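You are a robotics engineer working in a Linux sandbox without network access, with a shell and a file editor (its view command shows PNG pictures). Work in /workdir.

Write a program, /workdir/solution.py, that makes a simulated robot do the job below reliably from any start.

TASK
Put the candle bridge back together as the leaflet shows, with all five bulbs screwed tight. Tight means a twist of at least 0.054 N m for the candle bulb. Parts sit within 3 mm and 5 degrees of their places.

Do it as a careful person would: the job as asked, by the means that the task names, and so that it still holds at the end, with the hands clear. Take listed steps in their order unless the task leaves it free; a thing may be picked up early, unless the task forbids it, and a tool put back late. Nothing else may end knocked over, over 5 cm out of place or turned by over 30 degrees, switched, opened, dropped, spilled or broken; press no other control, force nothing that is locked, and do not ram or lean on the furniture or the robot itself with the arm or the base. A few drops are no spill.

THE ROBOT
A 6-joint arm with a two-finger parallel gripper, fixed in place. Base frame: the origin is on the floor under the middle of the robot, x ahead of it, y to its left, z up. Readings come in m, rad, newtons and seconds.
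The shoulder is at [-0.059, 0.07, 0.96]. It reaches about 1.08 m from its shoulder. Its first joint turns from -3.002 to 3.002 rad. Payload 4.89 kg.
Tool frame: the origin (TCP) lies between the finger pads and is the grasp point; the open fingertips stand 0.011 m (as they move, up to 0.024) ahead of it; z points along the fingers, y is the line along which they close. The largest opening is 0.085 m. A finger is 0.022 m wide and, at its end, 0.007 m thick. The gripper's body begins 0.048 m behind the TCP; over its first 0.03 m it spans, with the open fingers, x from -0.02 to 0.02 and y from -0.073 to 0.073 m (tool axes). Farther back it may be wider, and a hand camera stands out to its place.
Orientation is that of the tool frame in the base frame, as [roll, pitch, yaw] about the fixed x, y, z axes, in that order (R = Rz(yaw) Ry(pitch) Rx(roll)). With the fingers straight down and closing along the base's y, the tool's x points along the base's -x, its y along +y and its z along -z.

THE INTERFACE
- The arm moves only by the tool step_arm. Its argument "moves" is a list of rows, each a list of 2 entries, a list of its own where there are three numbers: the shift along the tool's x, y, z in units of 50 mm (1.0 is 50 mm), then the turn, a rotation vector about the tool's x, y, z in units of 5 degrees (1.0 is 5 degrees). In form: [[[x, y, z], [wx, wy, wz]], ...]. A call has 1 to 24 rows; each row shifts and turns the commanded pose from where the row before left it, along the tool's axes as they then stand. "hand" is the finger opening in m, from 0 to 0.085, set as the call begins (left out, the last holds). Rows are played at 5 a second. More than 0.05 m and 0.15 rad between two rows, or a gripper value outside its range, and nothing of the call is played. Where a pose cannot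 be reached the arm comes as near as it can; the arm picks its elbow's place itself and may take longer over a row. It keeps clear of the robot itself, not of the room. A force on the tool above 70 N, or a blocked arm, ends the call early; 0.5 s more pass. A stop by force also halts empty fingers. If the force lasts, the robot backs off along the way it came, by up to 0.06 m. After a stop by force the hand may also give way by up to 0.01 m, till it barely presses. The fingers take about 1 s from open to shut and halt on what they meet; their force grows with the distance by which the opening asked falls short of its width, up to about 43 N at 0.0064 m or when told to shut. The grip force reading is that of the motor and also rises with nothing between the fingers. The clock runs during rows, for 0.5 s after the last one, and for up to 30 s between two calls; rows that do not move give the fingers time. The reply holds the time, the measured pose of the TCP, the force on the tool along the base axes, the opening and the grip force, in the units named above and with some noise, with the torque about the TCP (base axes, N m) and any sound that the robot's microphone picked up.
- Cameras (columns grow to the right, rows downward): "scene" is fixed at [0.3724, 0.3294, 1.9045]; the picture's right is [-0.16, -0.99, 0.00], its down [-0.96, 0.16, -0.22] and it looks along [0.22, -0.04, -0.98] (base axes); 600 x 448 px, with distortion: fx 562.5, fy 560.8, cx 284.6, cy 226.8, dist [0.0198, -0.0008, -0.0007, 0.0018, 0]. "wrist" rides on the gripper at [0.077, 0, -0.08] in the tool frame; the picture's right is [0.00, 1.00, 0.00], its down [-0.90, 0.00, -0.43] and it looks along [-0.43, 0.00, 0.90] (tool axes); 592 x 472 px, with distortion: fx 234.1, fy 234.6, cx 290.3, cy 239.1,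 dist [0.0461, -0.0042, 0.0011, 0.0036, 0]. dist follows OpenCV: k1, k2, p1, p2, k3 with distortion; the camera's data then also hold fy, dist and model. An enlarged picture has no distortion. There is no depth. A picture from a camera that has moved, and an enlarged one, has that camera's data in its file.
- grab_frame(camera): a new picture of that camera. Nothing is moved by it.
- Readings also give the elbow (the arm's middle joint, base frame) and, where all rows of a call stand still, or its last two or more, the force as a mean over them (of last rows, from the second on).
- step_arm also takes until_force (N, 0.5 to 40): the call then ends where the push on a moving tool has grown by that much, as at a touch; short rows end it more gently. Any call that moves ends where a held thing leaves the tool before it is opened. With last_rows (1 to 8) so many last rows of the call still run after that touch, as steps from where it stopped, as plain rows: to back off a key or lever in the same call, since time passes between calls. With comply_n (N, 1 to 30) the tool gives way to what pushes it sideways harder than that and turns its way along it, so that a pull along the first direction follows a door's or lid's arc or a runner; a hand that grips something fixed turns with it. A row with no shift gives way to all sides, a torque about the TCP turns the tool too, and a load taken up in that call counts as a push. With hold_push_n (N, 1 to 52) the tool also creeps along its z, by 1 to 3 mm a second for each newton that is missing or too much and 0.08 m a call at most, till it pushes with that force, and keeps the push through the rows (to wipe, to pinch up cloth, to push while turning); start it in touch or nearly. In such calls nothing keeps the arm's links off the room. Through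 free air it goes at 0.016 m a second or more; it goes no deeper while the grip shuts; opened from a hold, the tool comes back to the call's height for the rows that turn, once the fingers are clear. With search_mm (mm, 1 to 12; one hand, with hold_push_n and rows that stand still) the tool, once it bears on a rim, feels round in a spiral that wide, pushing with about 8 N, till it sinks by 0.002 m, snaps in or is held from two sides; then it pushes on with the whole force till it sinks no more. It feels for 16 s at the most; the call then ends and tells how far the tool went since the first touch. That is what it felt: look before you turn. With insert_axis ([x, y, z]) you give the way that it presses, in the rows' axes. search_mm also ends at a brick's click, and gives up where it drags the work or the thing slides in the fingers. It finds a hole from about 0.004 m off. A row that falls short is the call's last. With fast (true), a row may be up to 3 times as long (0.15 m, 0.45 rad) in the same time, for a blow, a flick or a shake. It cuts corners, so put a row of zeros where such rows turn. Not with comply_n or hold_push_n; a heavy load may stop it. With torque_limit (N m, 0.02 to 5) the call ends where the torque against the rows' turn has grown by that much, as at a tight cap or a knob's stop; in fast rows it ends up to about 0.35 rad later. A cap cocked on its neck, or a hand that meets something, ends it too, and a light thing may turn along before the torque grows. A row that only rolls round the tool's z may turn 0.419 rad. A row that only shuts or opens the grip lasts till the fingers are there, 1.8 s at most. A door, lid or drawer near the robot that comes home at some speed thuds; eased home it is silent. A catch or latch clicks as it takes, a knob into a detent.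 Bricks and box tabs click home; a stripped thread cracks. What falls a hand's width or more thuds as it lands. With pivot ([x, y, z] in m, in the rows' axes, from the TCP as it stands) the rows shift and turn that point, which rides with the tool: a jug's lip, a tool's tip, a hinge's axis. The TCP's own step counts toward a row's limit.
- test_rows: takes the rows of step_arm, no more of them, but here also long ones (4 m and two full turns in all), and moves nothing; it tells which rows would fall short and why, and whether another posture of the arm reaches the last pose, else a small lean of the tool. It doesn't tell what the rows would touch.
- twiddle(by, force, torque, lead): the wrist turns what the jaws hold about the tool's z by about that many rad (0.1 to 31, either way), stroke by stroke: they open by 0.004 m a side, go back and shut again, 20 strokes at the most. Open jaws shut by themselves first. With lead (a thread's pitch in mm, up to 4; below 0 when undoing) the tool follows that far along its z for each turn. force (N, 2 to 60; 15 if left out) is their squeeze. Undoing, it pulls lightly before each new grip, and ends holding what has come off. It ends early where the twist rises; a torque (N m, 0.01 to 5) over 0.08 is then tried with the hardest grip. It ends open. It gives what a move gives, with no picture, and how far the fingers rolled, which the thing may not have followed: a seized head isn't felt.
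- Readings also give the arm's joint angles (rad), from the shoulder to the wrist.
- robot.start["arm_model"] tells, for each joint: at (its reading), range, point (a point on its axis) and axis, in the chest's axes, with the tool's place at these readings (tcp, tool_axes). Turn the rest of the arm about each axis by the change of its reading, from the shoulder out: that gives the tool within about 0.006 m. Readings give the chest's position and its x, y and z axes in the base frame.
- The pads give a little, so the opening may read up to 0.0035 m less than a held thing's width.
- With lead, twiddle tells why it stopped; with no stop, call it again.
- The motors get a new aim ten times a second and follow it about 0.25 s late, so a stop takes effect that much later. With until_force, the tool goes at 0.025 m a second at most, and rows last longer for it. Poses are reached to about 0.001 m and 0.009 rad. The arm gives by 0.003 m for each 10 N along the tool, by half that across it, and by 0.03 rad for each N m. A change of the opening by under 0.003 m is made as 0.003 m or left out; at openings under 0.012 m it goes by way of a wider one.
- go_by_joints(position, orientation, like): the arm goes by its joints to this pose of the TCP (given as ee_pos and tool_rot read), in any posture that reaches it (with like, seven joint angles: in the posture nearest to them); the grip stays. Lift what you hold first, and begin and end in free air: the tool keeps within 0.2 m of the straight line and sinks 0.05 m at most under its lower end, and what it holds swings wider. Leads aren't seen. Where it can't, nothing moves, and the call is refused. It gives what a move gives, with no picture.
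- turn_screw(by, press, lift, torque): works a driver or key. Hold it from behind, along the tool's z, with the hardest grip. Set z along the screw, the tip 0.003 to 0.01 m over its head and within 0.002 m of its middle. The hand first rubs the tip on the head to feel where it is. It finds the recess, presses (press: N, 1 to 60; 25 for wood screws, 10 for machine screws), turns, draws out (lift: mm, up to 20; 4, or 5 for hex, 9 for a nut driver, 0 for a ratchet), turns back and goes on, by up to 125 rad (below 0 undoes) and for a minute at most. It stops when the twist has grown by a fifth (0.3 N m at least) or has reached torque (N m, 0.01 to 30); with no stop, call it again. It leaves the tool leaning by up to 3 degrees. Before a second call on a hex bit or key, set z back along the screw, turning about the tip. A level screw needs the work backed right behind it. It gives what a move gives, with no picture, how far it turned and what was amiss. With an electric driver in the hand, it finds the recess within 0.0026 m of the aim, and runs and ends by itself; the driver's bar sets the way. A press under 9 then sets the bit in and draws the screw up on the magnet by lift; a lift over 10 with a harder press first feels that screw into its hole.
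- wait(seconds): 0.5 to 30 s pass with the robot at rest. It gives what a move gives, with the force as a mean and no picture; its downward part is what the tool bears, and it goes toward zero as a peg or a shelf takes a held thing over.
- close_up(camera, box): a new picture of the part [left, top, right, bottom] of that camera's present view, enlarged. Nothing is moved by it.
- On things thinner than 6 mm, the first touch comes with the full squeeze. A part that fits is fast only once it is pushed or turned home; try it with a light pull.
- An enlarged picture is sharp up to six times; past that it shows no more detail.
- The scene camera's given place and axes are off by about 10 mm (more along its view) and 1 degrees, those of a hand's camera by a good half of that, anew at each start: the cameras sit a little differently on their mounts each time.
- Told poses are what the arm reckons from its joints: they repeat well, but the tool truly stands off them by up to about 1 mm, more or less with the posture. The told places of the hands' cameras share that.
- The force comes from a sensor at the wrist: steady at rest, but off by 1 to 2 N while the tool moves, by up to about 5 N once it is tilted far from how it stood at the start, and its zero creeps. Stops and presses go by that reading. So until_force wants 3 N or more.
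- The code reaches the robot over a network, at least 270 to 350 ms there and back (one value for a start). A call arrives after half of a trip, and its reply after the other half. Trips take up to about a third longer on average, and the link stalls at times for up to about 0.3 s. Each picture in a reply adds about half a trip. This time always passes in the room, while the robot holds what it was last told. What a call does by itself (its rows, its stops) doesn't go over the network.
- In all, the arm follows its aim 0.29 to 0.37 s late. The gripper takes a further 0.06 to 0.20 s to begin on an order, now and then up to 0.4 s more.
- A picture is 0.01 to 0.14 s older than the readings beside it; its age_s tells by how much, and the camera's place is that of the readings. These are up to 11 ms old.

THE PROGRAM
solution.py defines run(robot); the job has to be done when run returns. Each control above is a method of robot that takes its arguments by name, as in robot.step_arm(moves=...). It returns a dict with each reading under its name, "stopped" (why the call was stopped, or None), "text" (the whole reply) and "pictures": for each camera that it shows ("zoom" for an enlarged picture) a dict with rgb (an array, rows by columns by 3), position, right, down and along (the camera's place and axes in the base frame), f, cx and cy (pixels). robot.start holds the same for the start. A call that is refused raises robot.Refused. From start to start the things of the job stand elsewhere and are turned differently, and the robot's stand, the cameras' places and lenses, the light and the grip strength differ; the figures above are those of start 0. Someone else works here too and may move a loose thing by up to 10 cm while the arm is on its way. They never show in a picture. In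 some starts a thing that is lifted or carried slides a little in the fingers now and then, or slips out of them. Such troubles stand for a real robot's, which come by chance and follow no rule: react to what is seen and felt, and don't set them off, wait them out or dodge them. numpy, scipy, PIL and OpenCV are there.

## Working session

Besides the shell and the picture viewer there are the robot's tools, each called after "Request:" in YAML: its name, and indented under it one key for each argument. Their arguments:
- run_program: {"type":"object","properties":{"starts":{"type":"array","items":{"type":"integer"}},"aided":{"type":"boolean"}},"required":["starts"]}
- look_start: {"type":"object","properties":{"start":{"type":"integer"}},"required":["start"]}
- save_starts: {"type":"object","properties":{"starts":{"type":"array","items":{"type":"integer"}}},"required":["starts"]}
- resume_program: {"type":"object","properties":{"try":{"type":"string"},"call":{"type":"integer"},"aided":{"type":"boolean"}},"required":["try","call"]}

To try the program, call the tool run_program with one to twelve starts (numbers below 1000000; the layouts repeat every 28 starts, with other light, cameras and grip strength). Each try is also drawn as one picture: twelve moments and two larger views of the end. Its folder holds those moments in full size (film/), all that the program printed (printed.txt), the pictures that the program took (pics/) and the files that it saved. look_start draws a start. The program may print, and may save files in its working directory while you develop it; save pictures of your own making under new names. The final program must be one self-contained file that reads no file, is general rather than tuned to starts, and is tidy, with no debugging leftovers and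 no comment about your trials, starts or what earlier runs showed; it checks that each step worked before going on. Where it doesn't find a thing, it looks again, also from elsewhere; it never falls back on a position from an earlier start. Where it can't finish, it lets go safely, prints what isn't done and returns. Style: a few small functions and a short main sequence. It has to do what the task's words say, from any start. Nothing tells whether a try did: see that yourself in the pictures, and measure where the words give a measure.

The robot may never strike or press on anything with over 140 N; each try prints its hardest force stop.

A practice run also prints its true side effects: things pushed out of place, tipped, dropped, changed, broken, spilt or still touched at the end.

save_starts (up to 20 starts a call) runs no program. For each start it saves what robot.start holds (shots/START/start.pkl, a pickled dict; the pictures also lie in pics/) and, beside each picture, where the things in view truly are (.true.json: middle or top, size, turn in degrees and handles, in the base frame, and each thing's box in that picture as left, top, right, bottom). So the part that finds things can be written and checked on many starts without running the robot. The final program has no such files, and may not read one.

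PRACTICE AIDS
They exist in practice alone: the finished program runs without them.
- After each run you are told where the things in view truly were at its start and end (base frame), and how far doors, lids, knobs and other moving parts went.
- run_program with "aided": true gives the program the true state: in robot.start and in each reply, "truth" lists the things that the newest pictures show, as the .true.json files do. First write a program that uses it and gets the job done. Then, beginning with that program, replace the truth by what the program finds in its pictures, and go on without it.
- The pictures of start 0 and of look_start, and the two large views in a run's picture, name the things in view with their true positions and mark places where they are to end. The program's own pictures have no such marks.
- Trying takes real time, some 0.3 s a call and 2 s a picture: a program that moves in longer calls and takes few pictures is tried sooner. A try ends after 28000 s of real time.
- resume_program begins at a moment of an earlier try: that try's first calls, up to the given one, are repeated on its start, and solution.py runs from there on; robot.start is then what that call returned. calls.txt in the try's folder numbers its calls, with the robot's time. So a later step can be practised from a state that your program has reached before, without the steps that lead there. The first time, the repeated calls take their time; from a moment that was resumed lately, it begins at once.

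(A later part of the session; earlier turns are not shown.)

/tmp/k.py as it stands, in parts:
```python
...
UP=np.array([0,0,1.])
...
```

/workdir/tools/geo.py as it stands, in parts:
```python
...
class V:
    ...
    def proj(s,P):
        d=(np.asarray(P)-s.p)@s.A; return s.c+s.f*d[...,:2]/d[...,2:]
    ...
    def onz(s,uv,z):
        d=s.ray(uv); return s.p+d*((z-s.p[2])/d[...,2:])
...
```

View /tmp/a.png

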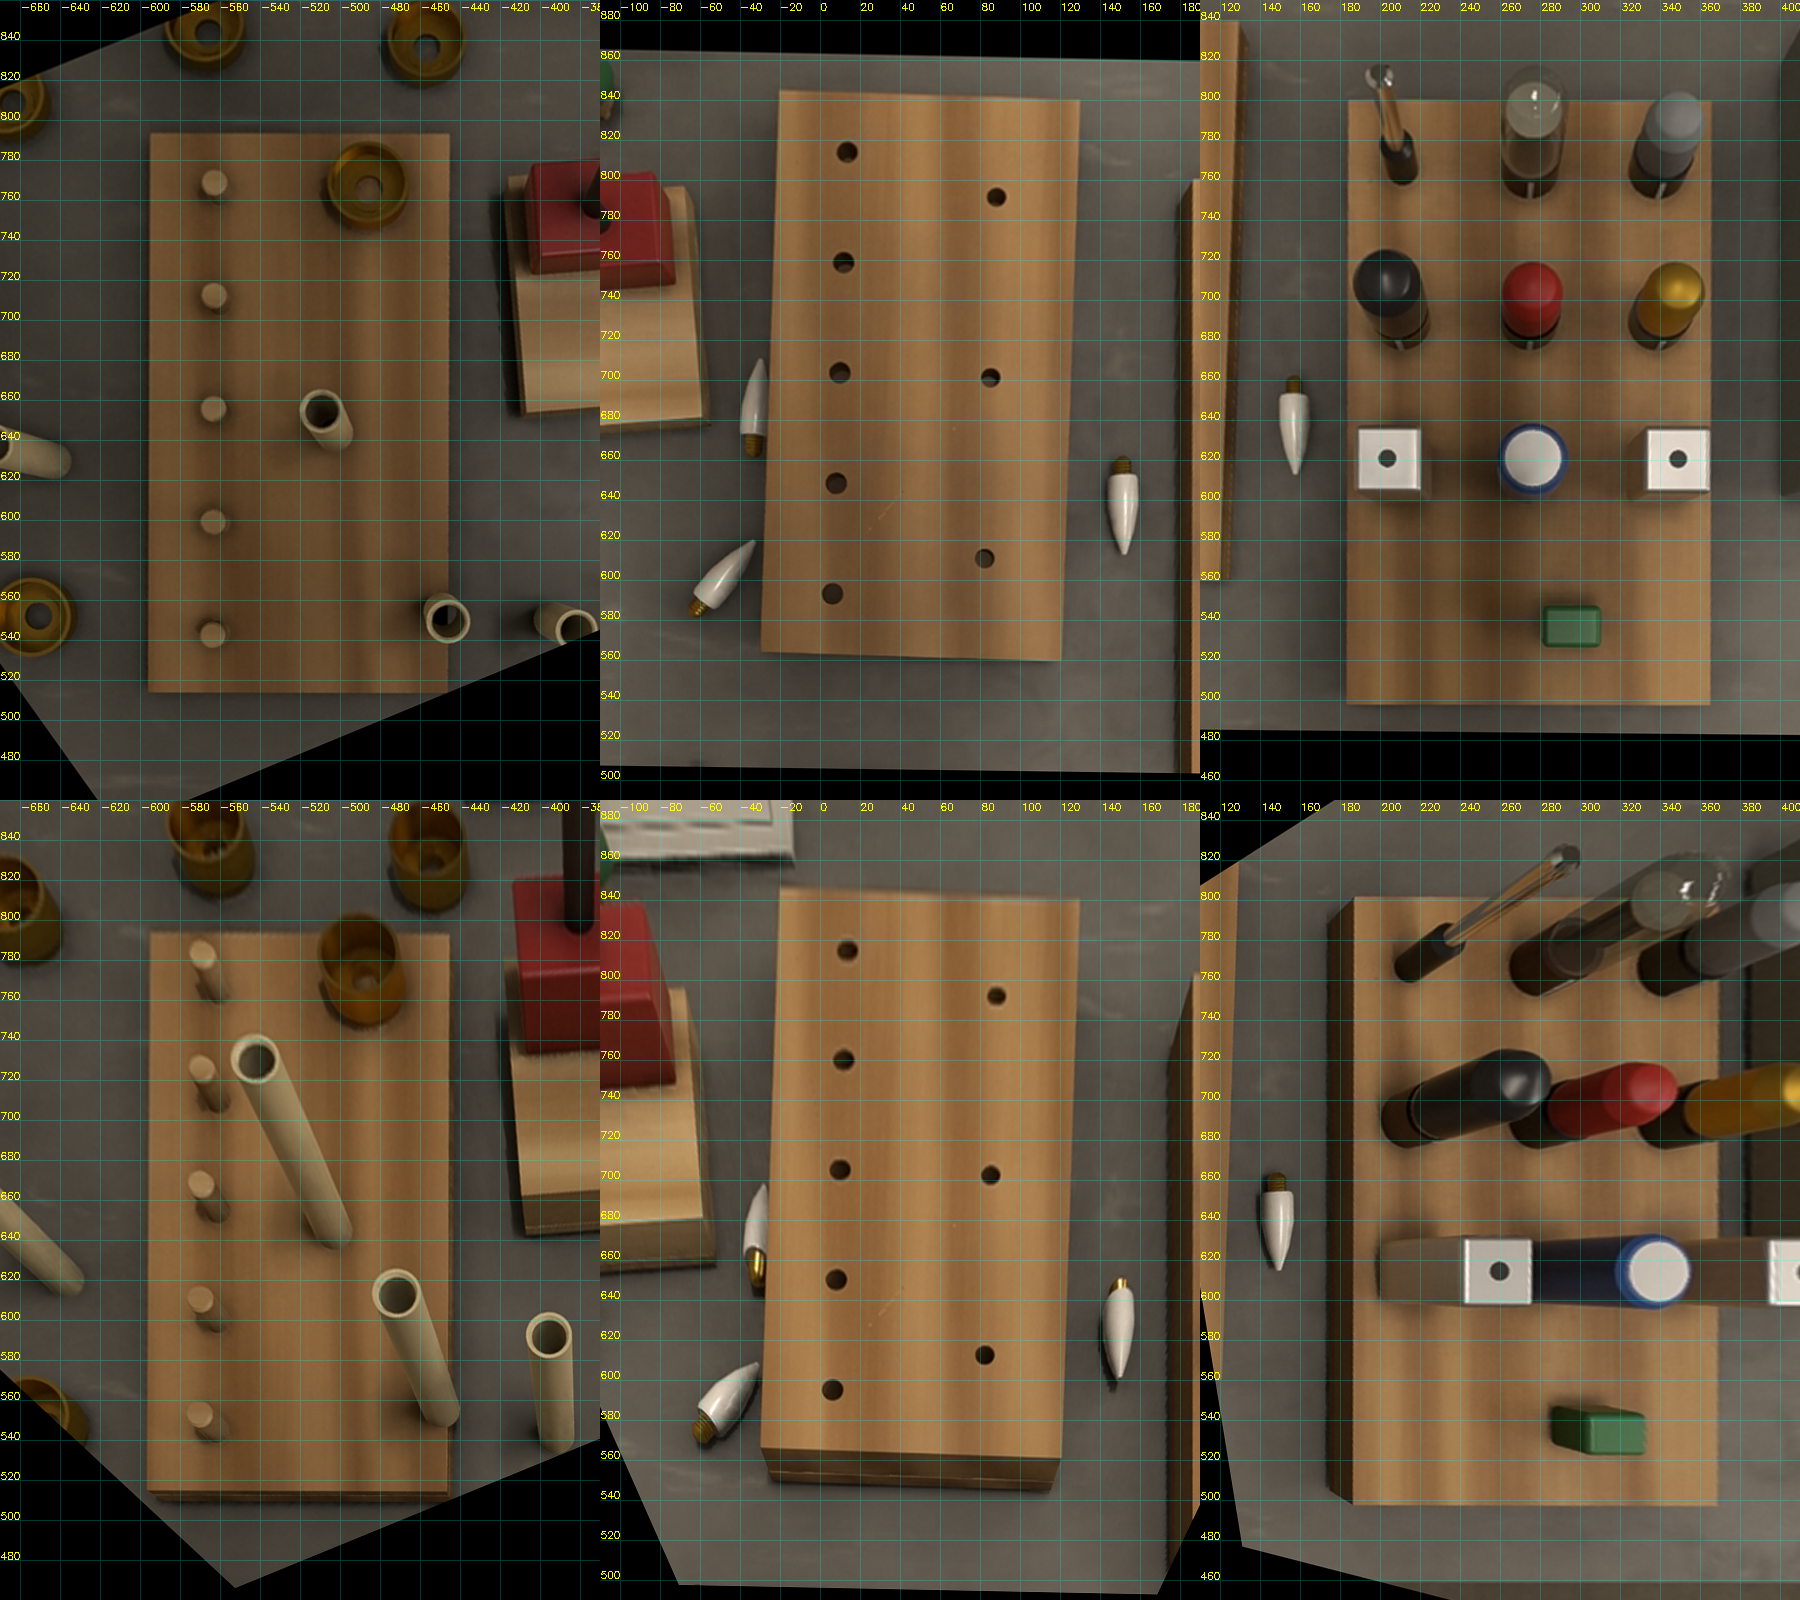

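```bash
cd /workdir
cat > /tmp/m5.py <<'E'
import sys; sys.path.insert(0,'tools')
from geo import *
fix,X,yaw=pickle.load(open('/tmp/cal1.pkl','rb')); UP=np.array([0,0,1.])
L7=pickle.load(open('runs/007_start0/log.pkl','rb'))
a,b=[V(l['pic'],fix) for l in L7 if l['tag']=='leaf']
def c(v,u): return cv2.cornerSubPix(cv2.cvtColor(v.rgb,cv2.COLOR_RGB2GRAY),np.float32([u]),(3,3),(-1,-1),(3,30,0.01))[0]
def tri(u,w):
    u=c(a,u);w=c(b,w);r=least_squares(lambda P:np.r_[a.proj(P)-u,b.proj(P)-w],[1,.3,.9]);return r.x,r.fun
print(a.onz(c(a,[105,158]),0.742),a.onz(c(a,[460,139]),0.742))
print(tri([460,139],[423,244]),tri([481,398],[363,440]))
E
python3 /tmp/m5.py
```

```text
[0.89911819 0.01707388 0.742     ] [0.88273454 0.44053847 0.742     ]
(array([0.88027882, 0.43873126, 0.74639742]), array([-0.04779526, -0.12343766, -0.05363115,  0.15720757])) (array([1.03127141, 0.44455572, 1.00568842]), array([-0.01943009, -0.10109327, -0.01954024,  0.122778  ]))
```

```bash
cd /workdir; ls; ls runs; cat exp/base.py; cat exp/kin.py; cat tools/geo.py
```

```text
exp
pics
runs
shots
solution.py
start0
tools
002_start1
004_start0
005_start0
006_start0
007_start0
008_start0
009_start0
010_start4
import time, pickle
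import numpy as np, cv2
from scipy.spatial.transform import Rotation as Rot
UP=np.array([0,0,1.])
def unit(v): v=np.asarray(v,float); return v/np.linalg.norm(v)
def frame(z,x):
    z=unit(z); x=unit(np.asarray(x,float)-z*np.dot(x,z)); return np.column_stack([x,np.cross(z,x),z])
def down(yaw,tilt=0):
    "camera looks toward heading yaw; tool leans outward by tilt"
    h=np.array([np.cos(yaw),np.sin(yaw),0]); z=np.sin(tilt)*h-np.cos(tilt)*UP
    return frame(z,-h*np.cos(tilt)-np.sin(tilt)*UP)
class Arm:
    verbose=False
    def __init__(s,robot):
        s.robot=robot; s.take(robot.start); s.log=[]
    def take(s,r):
        s.r=r; s.p=np.array(r['ee_pos']); s.R=Rot.from_euler('xyz',r['tool_rot']).as_matrix(); s.q=np.array(r['joint angles']); return r
    def rows(s,p,R,step=0.04,turn=0.12):
        rv=Rot.from_matrix(s.R.T@R).as_rotvec(); d=np.asarray(p)-s.p
        n=max(1,int(np.ceil(max(np.linalg.norm(d)/step,np.linalg.norm(rv)/turn))))
        rows=[];Rk=s.R
        for k in range(n):
            rows.append([list(Rk.T@d/n/0.05),list(np.degrees(rv/n)/5)]); Rk=Rk@Rot.from_rotvec(rv/n).as_matrix()
        return rows
    def go(s,p,R=None,step=0.04,turn=0.12,still=1,**kw):
        R=s.R if R is None else R
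        rows=s.rows(p,R,step,turn)+[[[0,0,0],[0,0,0]]]*still
        t=time.time()
        for i in range(0,len(rows),24):
            r=s.take(s.robot.step_arm(moves=rows[i:i+24],**kw))
            if r['stopped']: break
        if r['stopped'] or s.verbose: print('go n=%d t=%.1f real %.1f err'%(len(rows),r['t'],time.time()-t),np.round((s.p-p)*1e3,1),np.round(np.degrees(Rot.from_matrix(R.T@s.R).as_rotvec()),2),'F',r['ft_force'],'w',r['gripper_width'],r['grip_force'],r['stopped'])
        return r
    def hand(s,w,n=5):
        r=s.take(s.robot.step_arm(moves=[[[0,0,0],[0,0,0]]]*n,hand=w)); print('hand',w,r['gripper_width'],r['grip_force'],r['ft_force'],r['stopped']); return r
    def zoom(s,P,size,cam='wrist',tag=''):
        pic=dict(s.robot.start['pictures'][cam])
        if cam=='wrist':
            R0=Rot.from_euler('xyz',s.robot.start['tool_rot']).as_matrix(); M=s.R@R0.T
            pic['position']=s.p+M@(pic['position']-s.robot.start['ee_pos'])
            for k in('right','down','along'): pic[k]=M@pic[k]
        d=np.asarray(P)-pic['position']; zc=d@pic['along']
        u=pic['cx']+pic['f']*(d@pic['right'])/zc; v=pic['cy']+pic['f']*(d@pic['down'])/zc
        hw=max(pic['f']*size/zc/2,50); hh=hw*0.78
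        H,W=pic['rgb'].shape[:2]
        u=np.clip(u,hw,W-hw); v=np.clip(v,hh,H-hh)
        r=s.robot.close_up(camera=cam,box=[int(u-hw),int(v-hh),int(u+hw),int(v+hh)])
        z=r['pictures']['zoom']; s.log.append(dict(tag=tag,pic={k:z[k] for k in z},p=s.p,R=s.R,q=s.q,cam=cam,w=s.r['gripper_width'])); return z
    def snap(s,tag=''):
        z=s.robot.grab_frame(camera='wrist')['pictures']['wrist']; s.log.append(dict(tag=tag,pic={k:z[k] for k in z},p=s.p,R=s.R,q=s.q,cam='wrist',w=s.r['gripper_width']))
    def save(s): pickle.dump(s.log,open('log.pkl','wb'))
SHOULDER=np.array([0.06,0,0.96]); UPPER,FORE,SIDE,KNUCKLE,HAND=0.425,0.3922,0.1337,0.0998,0.2421
QLO=np.array([-2.96,-1.65,0.035,-1.15,-2.96,-3.05]); QHI=np.array([2.96,1.95,2.86,4.76,2.96,3.05])
def dot(a,b): return np.sum(a*b,-1)
def fk(q):
    q=np.asarray(q,float); c,s=np.cos,np.sin; k=[q[...,i,None] for i in range(6)]
    h=c(k[0])*[1,0,0]+s(k[0])*[0,1,0]; l=np.cross(UP,h)
    el=SHOULDER+UPPER*(s(k[1])*h+c(k[1])*UP); w1=el+FORE*(s(k[1]+k[2])*h+c(k[1]+k[2])*UP)
    ph=k[1]+k[2]-k[3]; d=c(ph)*h-s(ph)*UP
    wc=w1+SIDE*l+KNUCKLE*d; z=c(k[4])*l+s(k[4])*np.cross(l,d)
    x=-d*c(k[5])-np.cross(z,d)*s(k[5])
    return wc+HAND*z,np.stack([x,np.cross(z,x),z],-1)
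def ik(p,R):
    z=R[...,2]; x=R[...,0]; wc=p-HAND*z-SHOULDER
    with np.errstate(invalid='ignore'):
        q0=np.arctan2(wc[...,1],wc[...,0])-np.arcsin(SIDE/np.hypot(wc[...,0],wc[...,1]))
        h=np.stack([np.cos(q0),np.sin(q0),0*q0],-1); l=np.cross(UP,h)
        q4=np.arccos(dot(z,l)); d=np.cross(z,l)/np.sin(q4)[...,None]
        w=wc-KNUCKLE*d; a,b=dot(w,h),w[...,2]
        q2=np.arccos((a*a+b*b-UPPER**2-FORE**2)/(2*UPPER*FORE))
    q1=np.arctan2(a,b)-np.arctan2(FORE*np.sin(q2),UPPER+FORE*np.cos(q2))
    q3=q1+q2-np.arctan2(-d[...,2],dot(d,h)); q5=np.arctan2(-dot(x,np.cross(z,d)),-dot(x,d))
    return np.stack([q0,q1,q2,q3,q4,q5],-1)
def jgo(a,p,R,**kw):
    q1=ik(np.asarray(p,float),R); q0=np.delete(a.q,2)
    if not np.all((q1>QLO)&(q1<QHI)): print('unreachable',p,q1); return None
    n=1
    while True:
        P,Rs=fk(np.linspace(q0,q1,n+1)); P[0]=a.p; Rs[0]=a.R
        rv=Rot.from_matrix(Rs[:-1].transpose(0,2,1)@Rs[1:]).as_rotvec(); d=np.einsum('nji,nj->ni',Rs[:-1],np.diff(P,axis=0))
        if np.linalg.norm(d,axis=1).max()<0.045 and np.linalg.norm(rv,axis=1).max()<0.14: break
        n+=1
    rows=[[list(u/0.05),list(np.degrees(w)/5)] for u,w in zip(d,rv)]
    for i in range(0,len(rows),24): r=a.take(a.robot.step_arm(moves=rows[i:i+24],**kw))
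    if r['stopped'] or np.linalg.norm(a.p-p)>0.003: print('jgo',r['stopped'],np.round(a.p-p,4),r['text'][-200:])
    return r
import numpy as np, cv2, pickle
from scipy.spatial.transform import Rotation as Rot
from scipy.optimize import least_squares
class V:
    def __init__(s,pic,fix=np.zeros(6)):
        s.pic=pic; s.rgb=pic['rgb']; s.A0=np.column_stack([pic['right'],pic['down'],pic['along']]); s.p0=np.array(pic['position'])
        s.f=pic['f']; s.c=np.array([pic['cx'],pic['cy']]); s.set(fix)
    def set(s,fix):
        s.A=s.A0@Rot.from_rotvec(fix[3:]).as_matrix(); s.p=s.p0+s.A0@fix[:3]; return s
    def proj(s,P):
        d=(np.asarray(P)-s.p)@s.A; return s.c+s.f*d[...,:2]/d[...,2:]
    def ray(s,uv):
        uv=np.asarray(uv,float); d=np.concatenate([(uv-s.c)/s.f,np.ones(uv.shape[:-1]+(1,))],-1); return d@s.A.T
    def onz(s,uv,z):
        d=s.ray(uv); return s.p+d*((z-s.p[2])/d[...,2:])
    def plane(s,o,ex,ey,w,h,res):
        g=np.stack(np.meshgrid(np.arange(int(w/res))*res,np.arange(int(h/res))*res),-1)
        P=o+g[...,:1]*ex+g[...,1:]*ey; uv=s.proj(P).astype(np.float32)
        return cv2.remap(s.rgb,uv[...,0],uv[...,1],cv2.INTER_CUBIC)
def grid(im,res,step,x0,y0,sy=1):
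    im=im.copy(); H,W=im.shape[:2]; o=im.copy()
    xs=np.arange(np.ceil(x0/step),(x0+W*res)/step)*step
    for x in xs:
        u=int(round((x-x0)/res)); cv2.line(o,(u,0),(u,H),(0,255,255),1)
    ya,yb=sorted([y0,y0+sy*H*res]); ys=np.arange(np.ceil(ya/step),yb/step)*step
    for y in ys:
        v=int(round(sy*(y-y0)/res)); cv2.line(o,(0,v),(W,v),(0,255,255),1)
    im=cv2.addWeighted(im,0.78,o,0.22,0)
    for x in xs: cv2.putText(im,'%d'%round(x*1e3),(int((x-x0)/res)+1,10),0,0.33,(255,255,0),1)
    for y in ys: cv2.putText(im,'%d'%round(y*1e3),(0,int(sy*(y-y0)/res)-1),0,0.33,(255,255,0),1)
    return im
def save(f,im): cv2.imwrite(f,im[...,::-1])
```

View /workdir/start0/pics/000_scene.png

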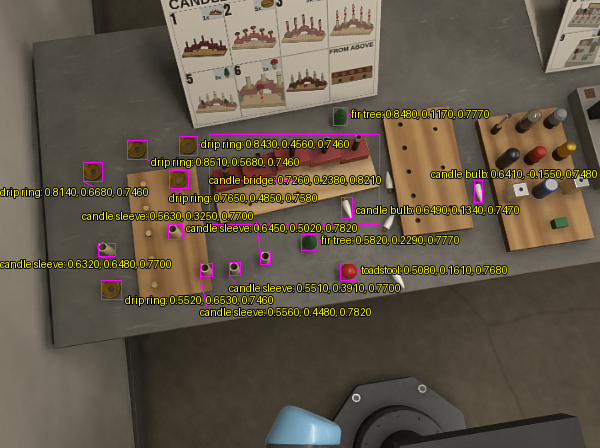

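```bash
cd /workdir; cat tools/mont.py; ls shots/1 shots/1/pics; python3 - <<'E'
import pickle, cv2, numpy as np
for part in range(2):
    ims=[]
    for s in range(part*14,part*14+14):
        d=pickle.load(open(f'shots/{s}/start.pkl','rb'))
        im=cv2.resize(d['pictures']['scene']['rgb'],(480,360),interpolation=cv2.INTER_AREA)
        cv2.putText(im,str(s),(5,25),0,0.9,(255,255,0),2); ims.append(im)
    ims+= [np.zeros_like(ims[0])]*2
    cv2.imwrite(f'/tmp/m{part}.png',np.vstack([np.hstack(ims[i:i+4]) for i in range(0,16,4)])[...,::-1])
print(d.keys(), d['pictures']['scene'].keys(), d['pictures']['wrist'].keys())
E
```

```text
import sys
from PIL import Image, ImageDraw
def mont(files,out,cols=2,scale=1.0,label=True):
    ims=[Image.open(f).convert('RGB') for f in files]
    ims=[i.resize((int(i.width*scale),int(i.height*scale)),Image.LANCZOS) for i in ims]
    w=max(i.width for i in ims);h=max(i.height for i in ims)
    rows=(len(ims)+cols-1)//cols
    M=Image.new('RGB',(w*cols,h*rows))
    for k,i in enumerate(ims):
        if label: ImageDraw.Draw(i).text((3,3),files[k][-32:],fill=(0,255,255))
        M.paste(i,((k%cols)*w,(k//cols)*h))
    M.save(out)
if __name__=='__main__':
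    mont(sys.argv[4:],sys.argv[1],int(sys.argv[2]),float(sys.argv[3]))
shots/1:
pics
start.pkl

shots/1/pics:
000_scene.json
000_scene.png
000_scene.true.json
000_wrist.json
000_wrist.png
000_wrist.true.json
dict_keys(['stopped', 'text', 't', 'ee_pos', 'tool_rot', 'ft_force', 'ft_torque', 'gripper_width', 'grip_force', 'joint angles', 'elbow', 'chest position', 'chest axes', 'pictures', 'arm_model']) dict_keys(['position', 'right', 'down', 'along', 'f', 'cx', 'cy', 'fy', 'dist', 'model', 'age_s', 'rgb']) dict_keys(['position', 'right', 'down', 'along', 'f', 'cx', 'cy', 'fy', 'dist', 'model', 'age_s', 'rgb'])
```

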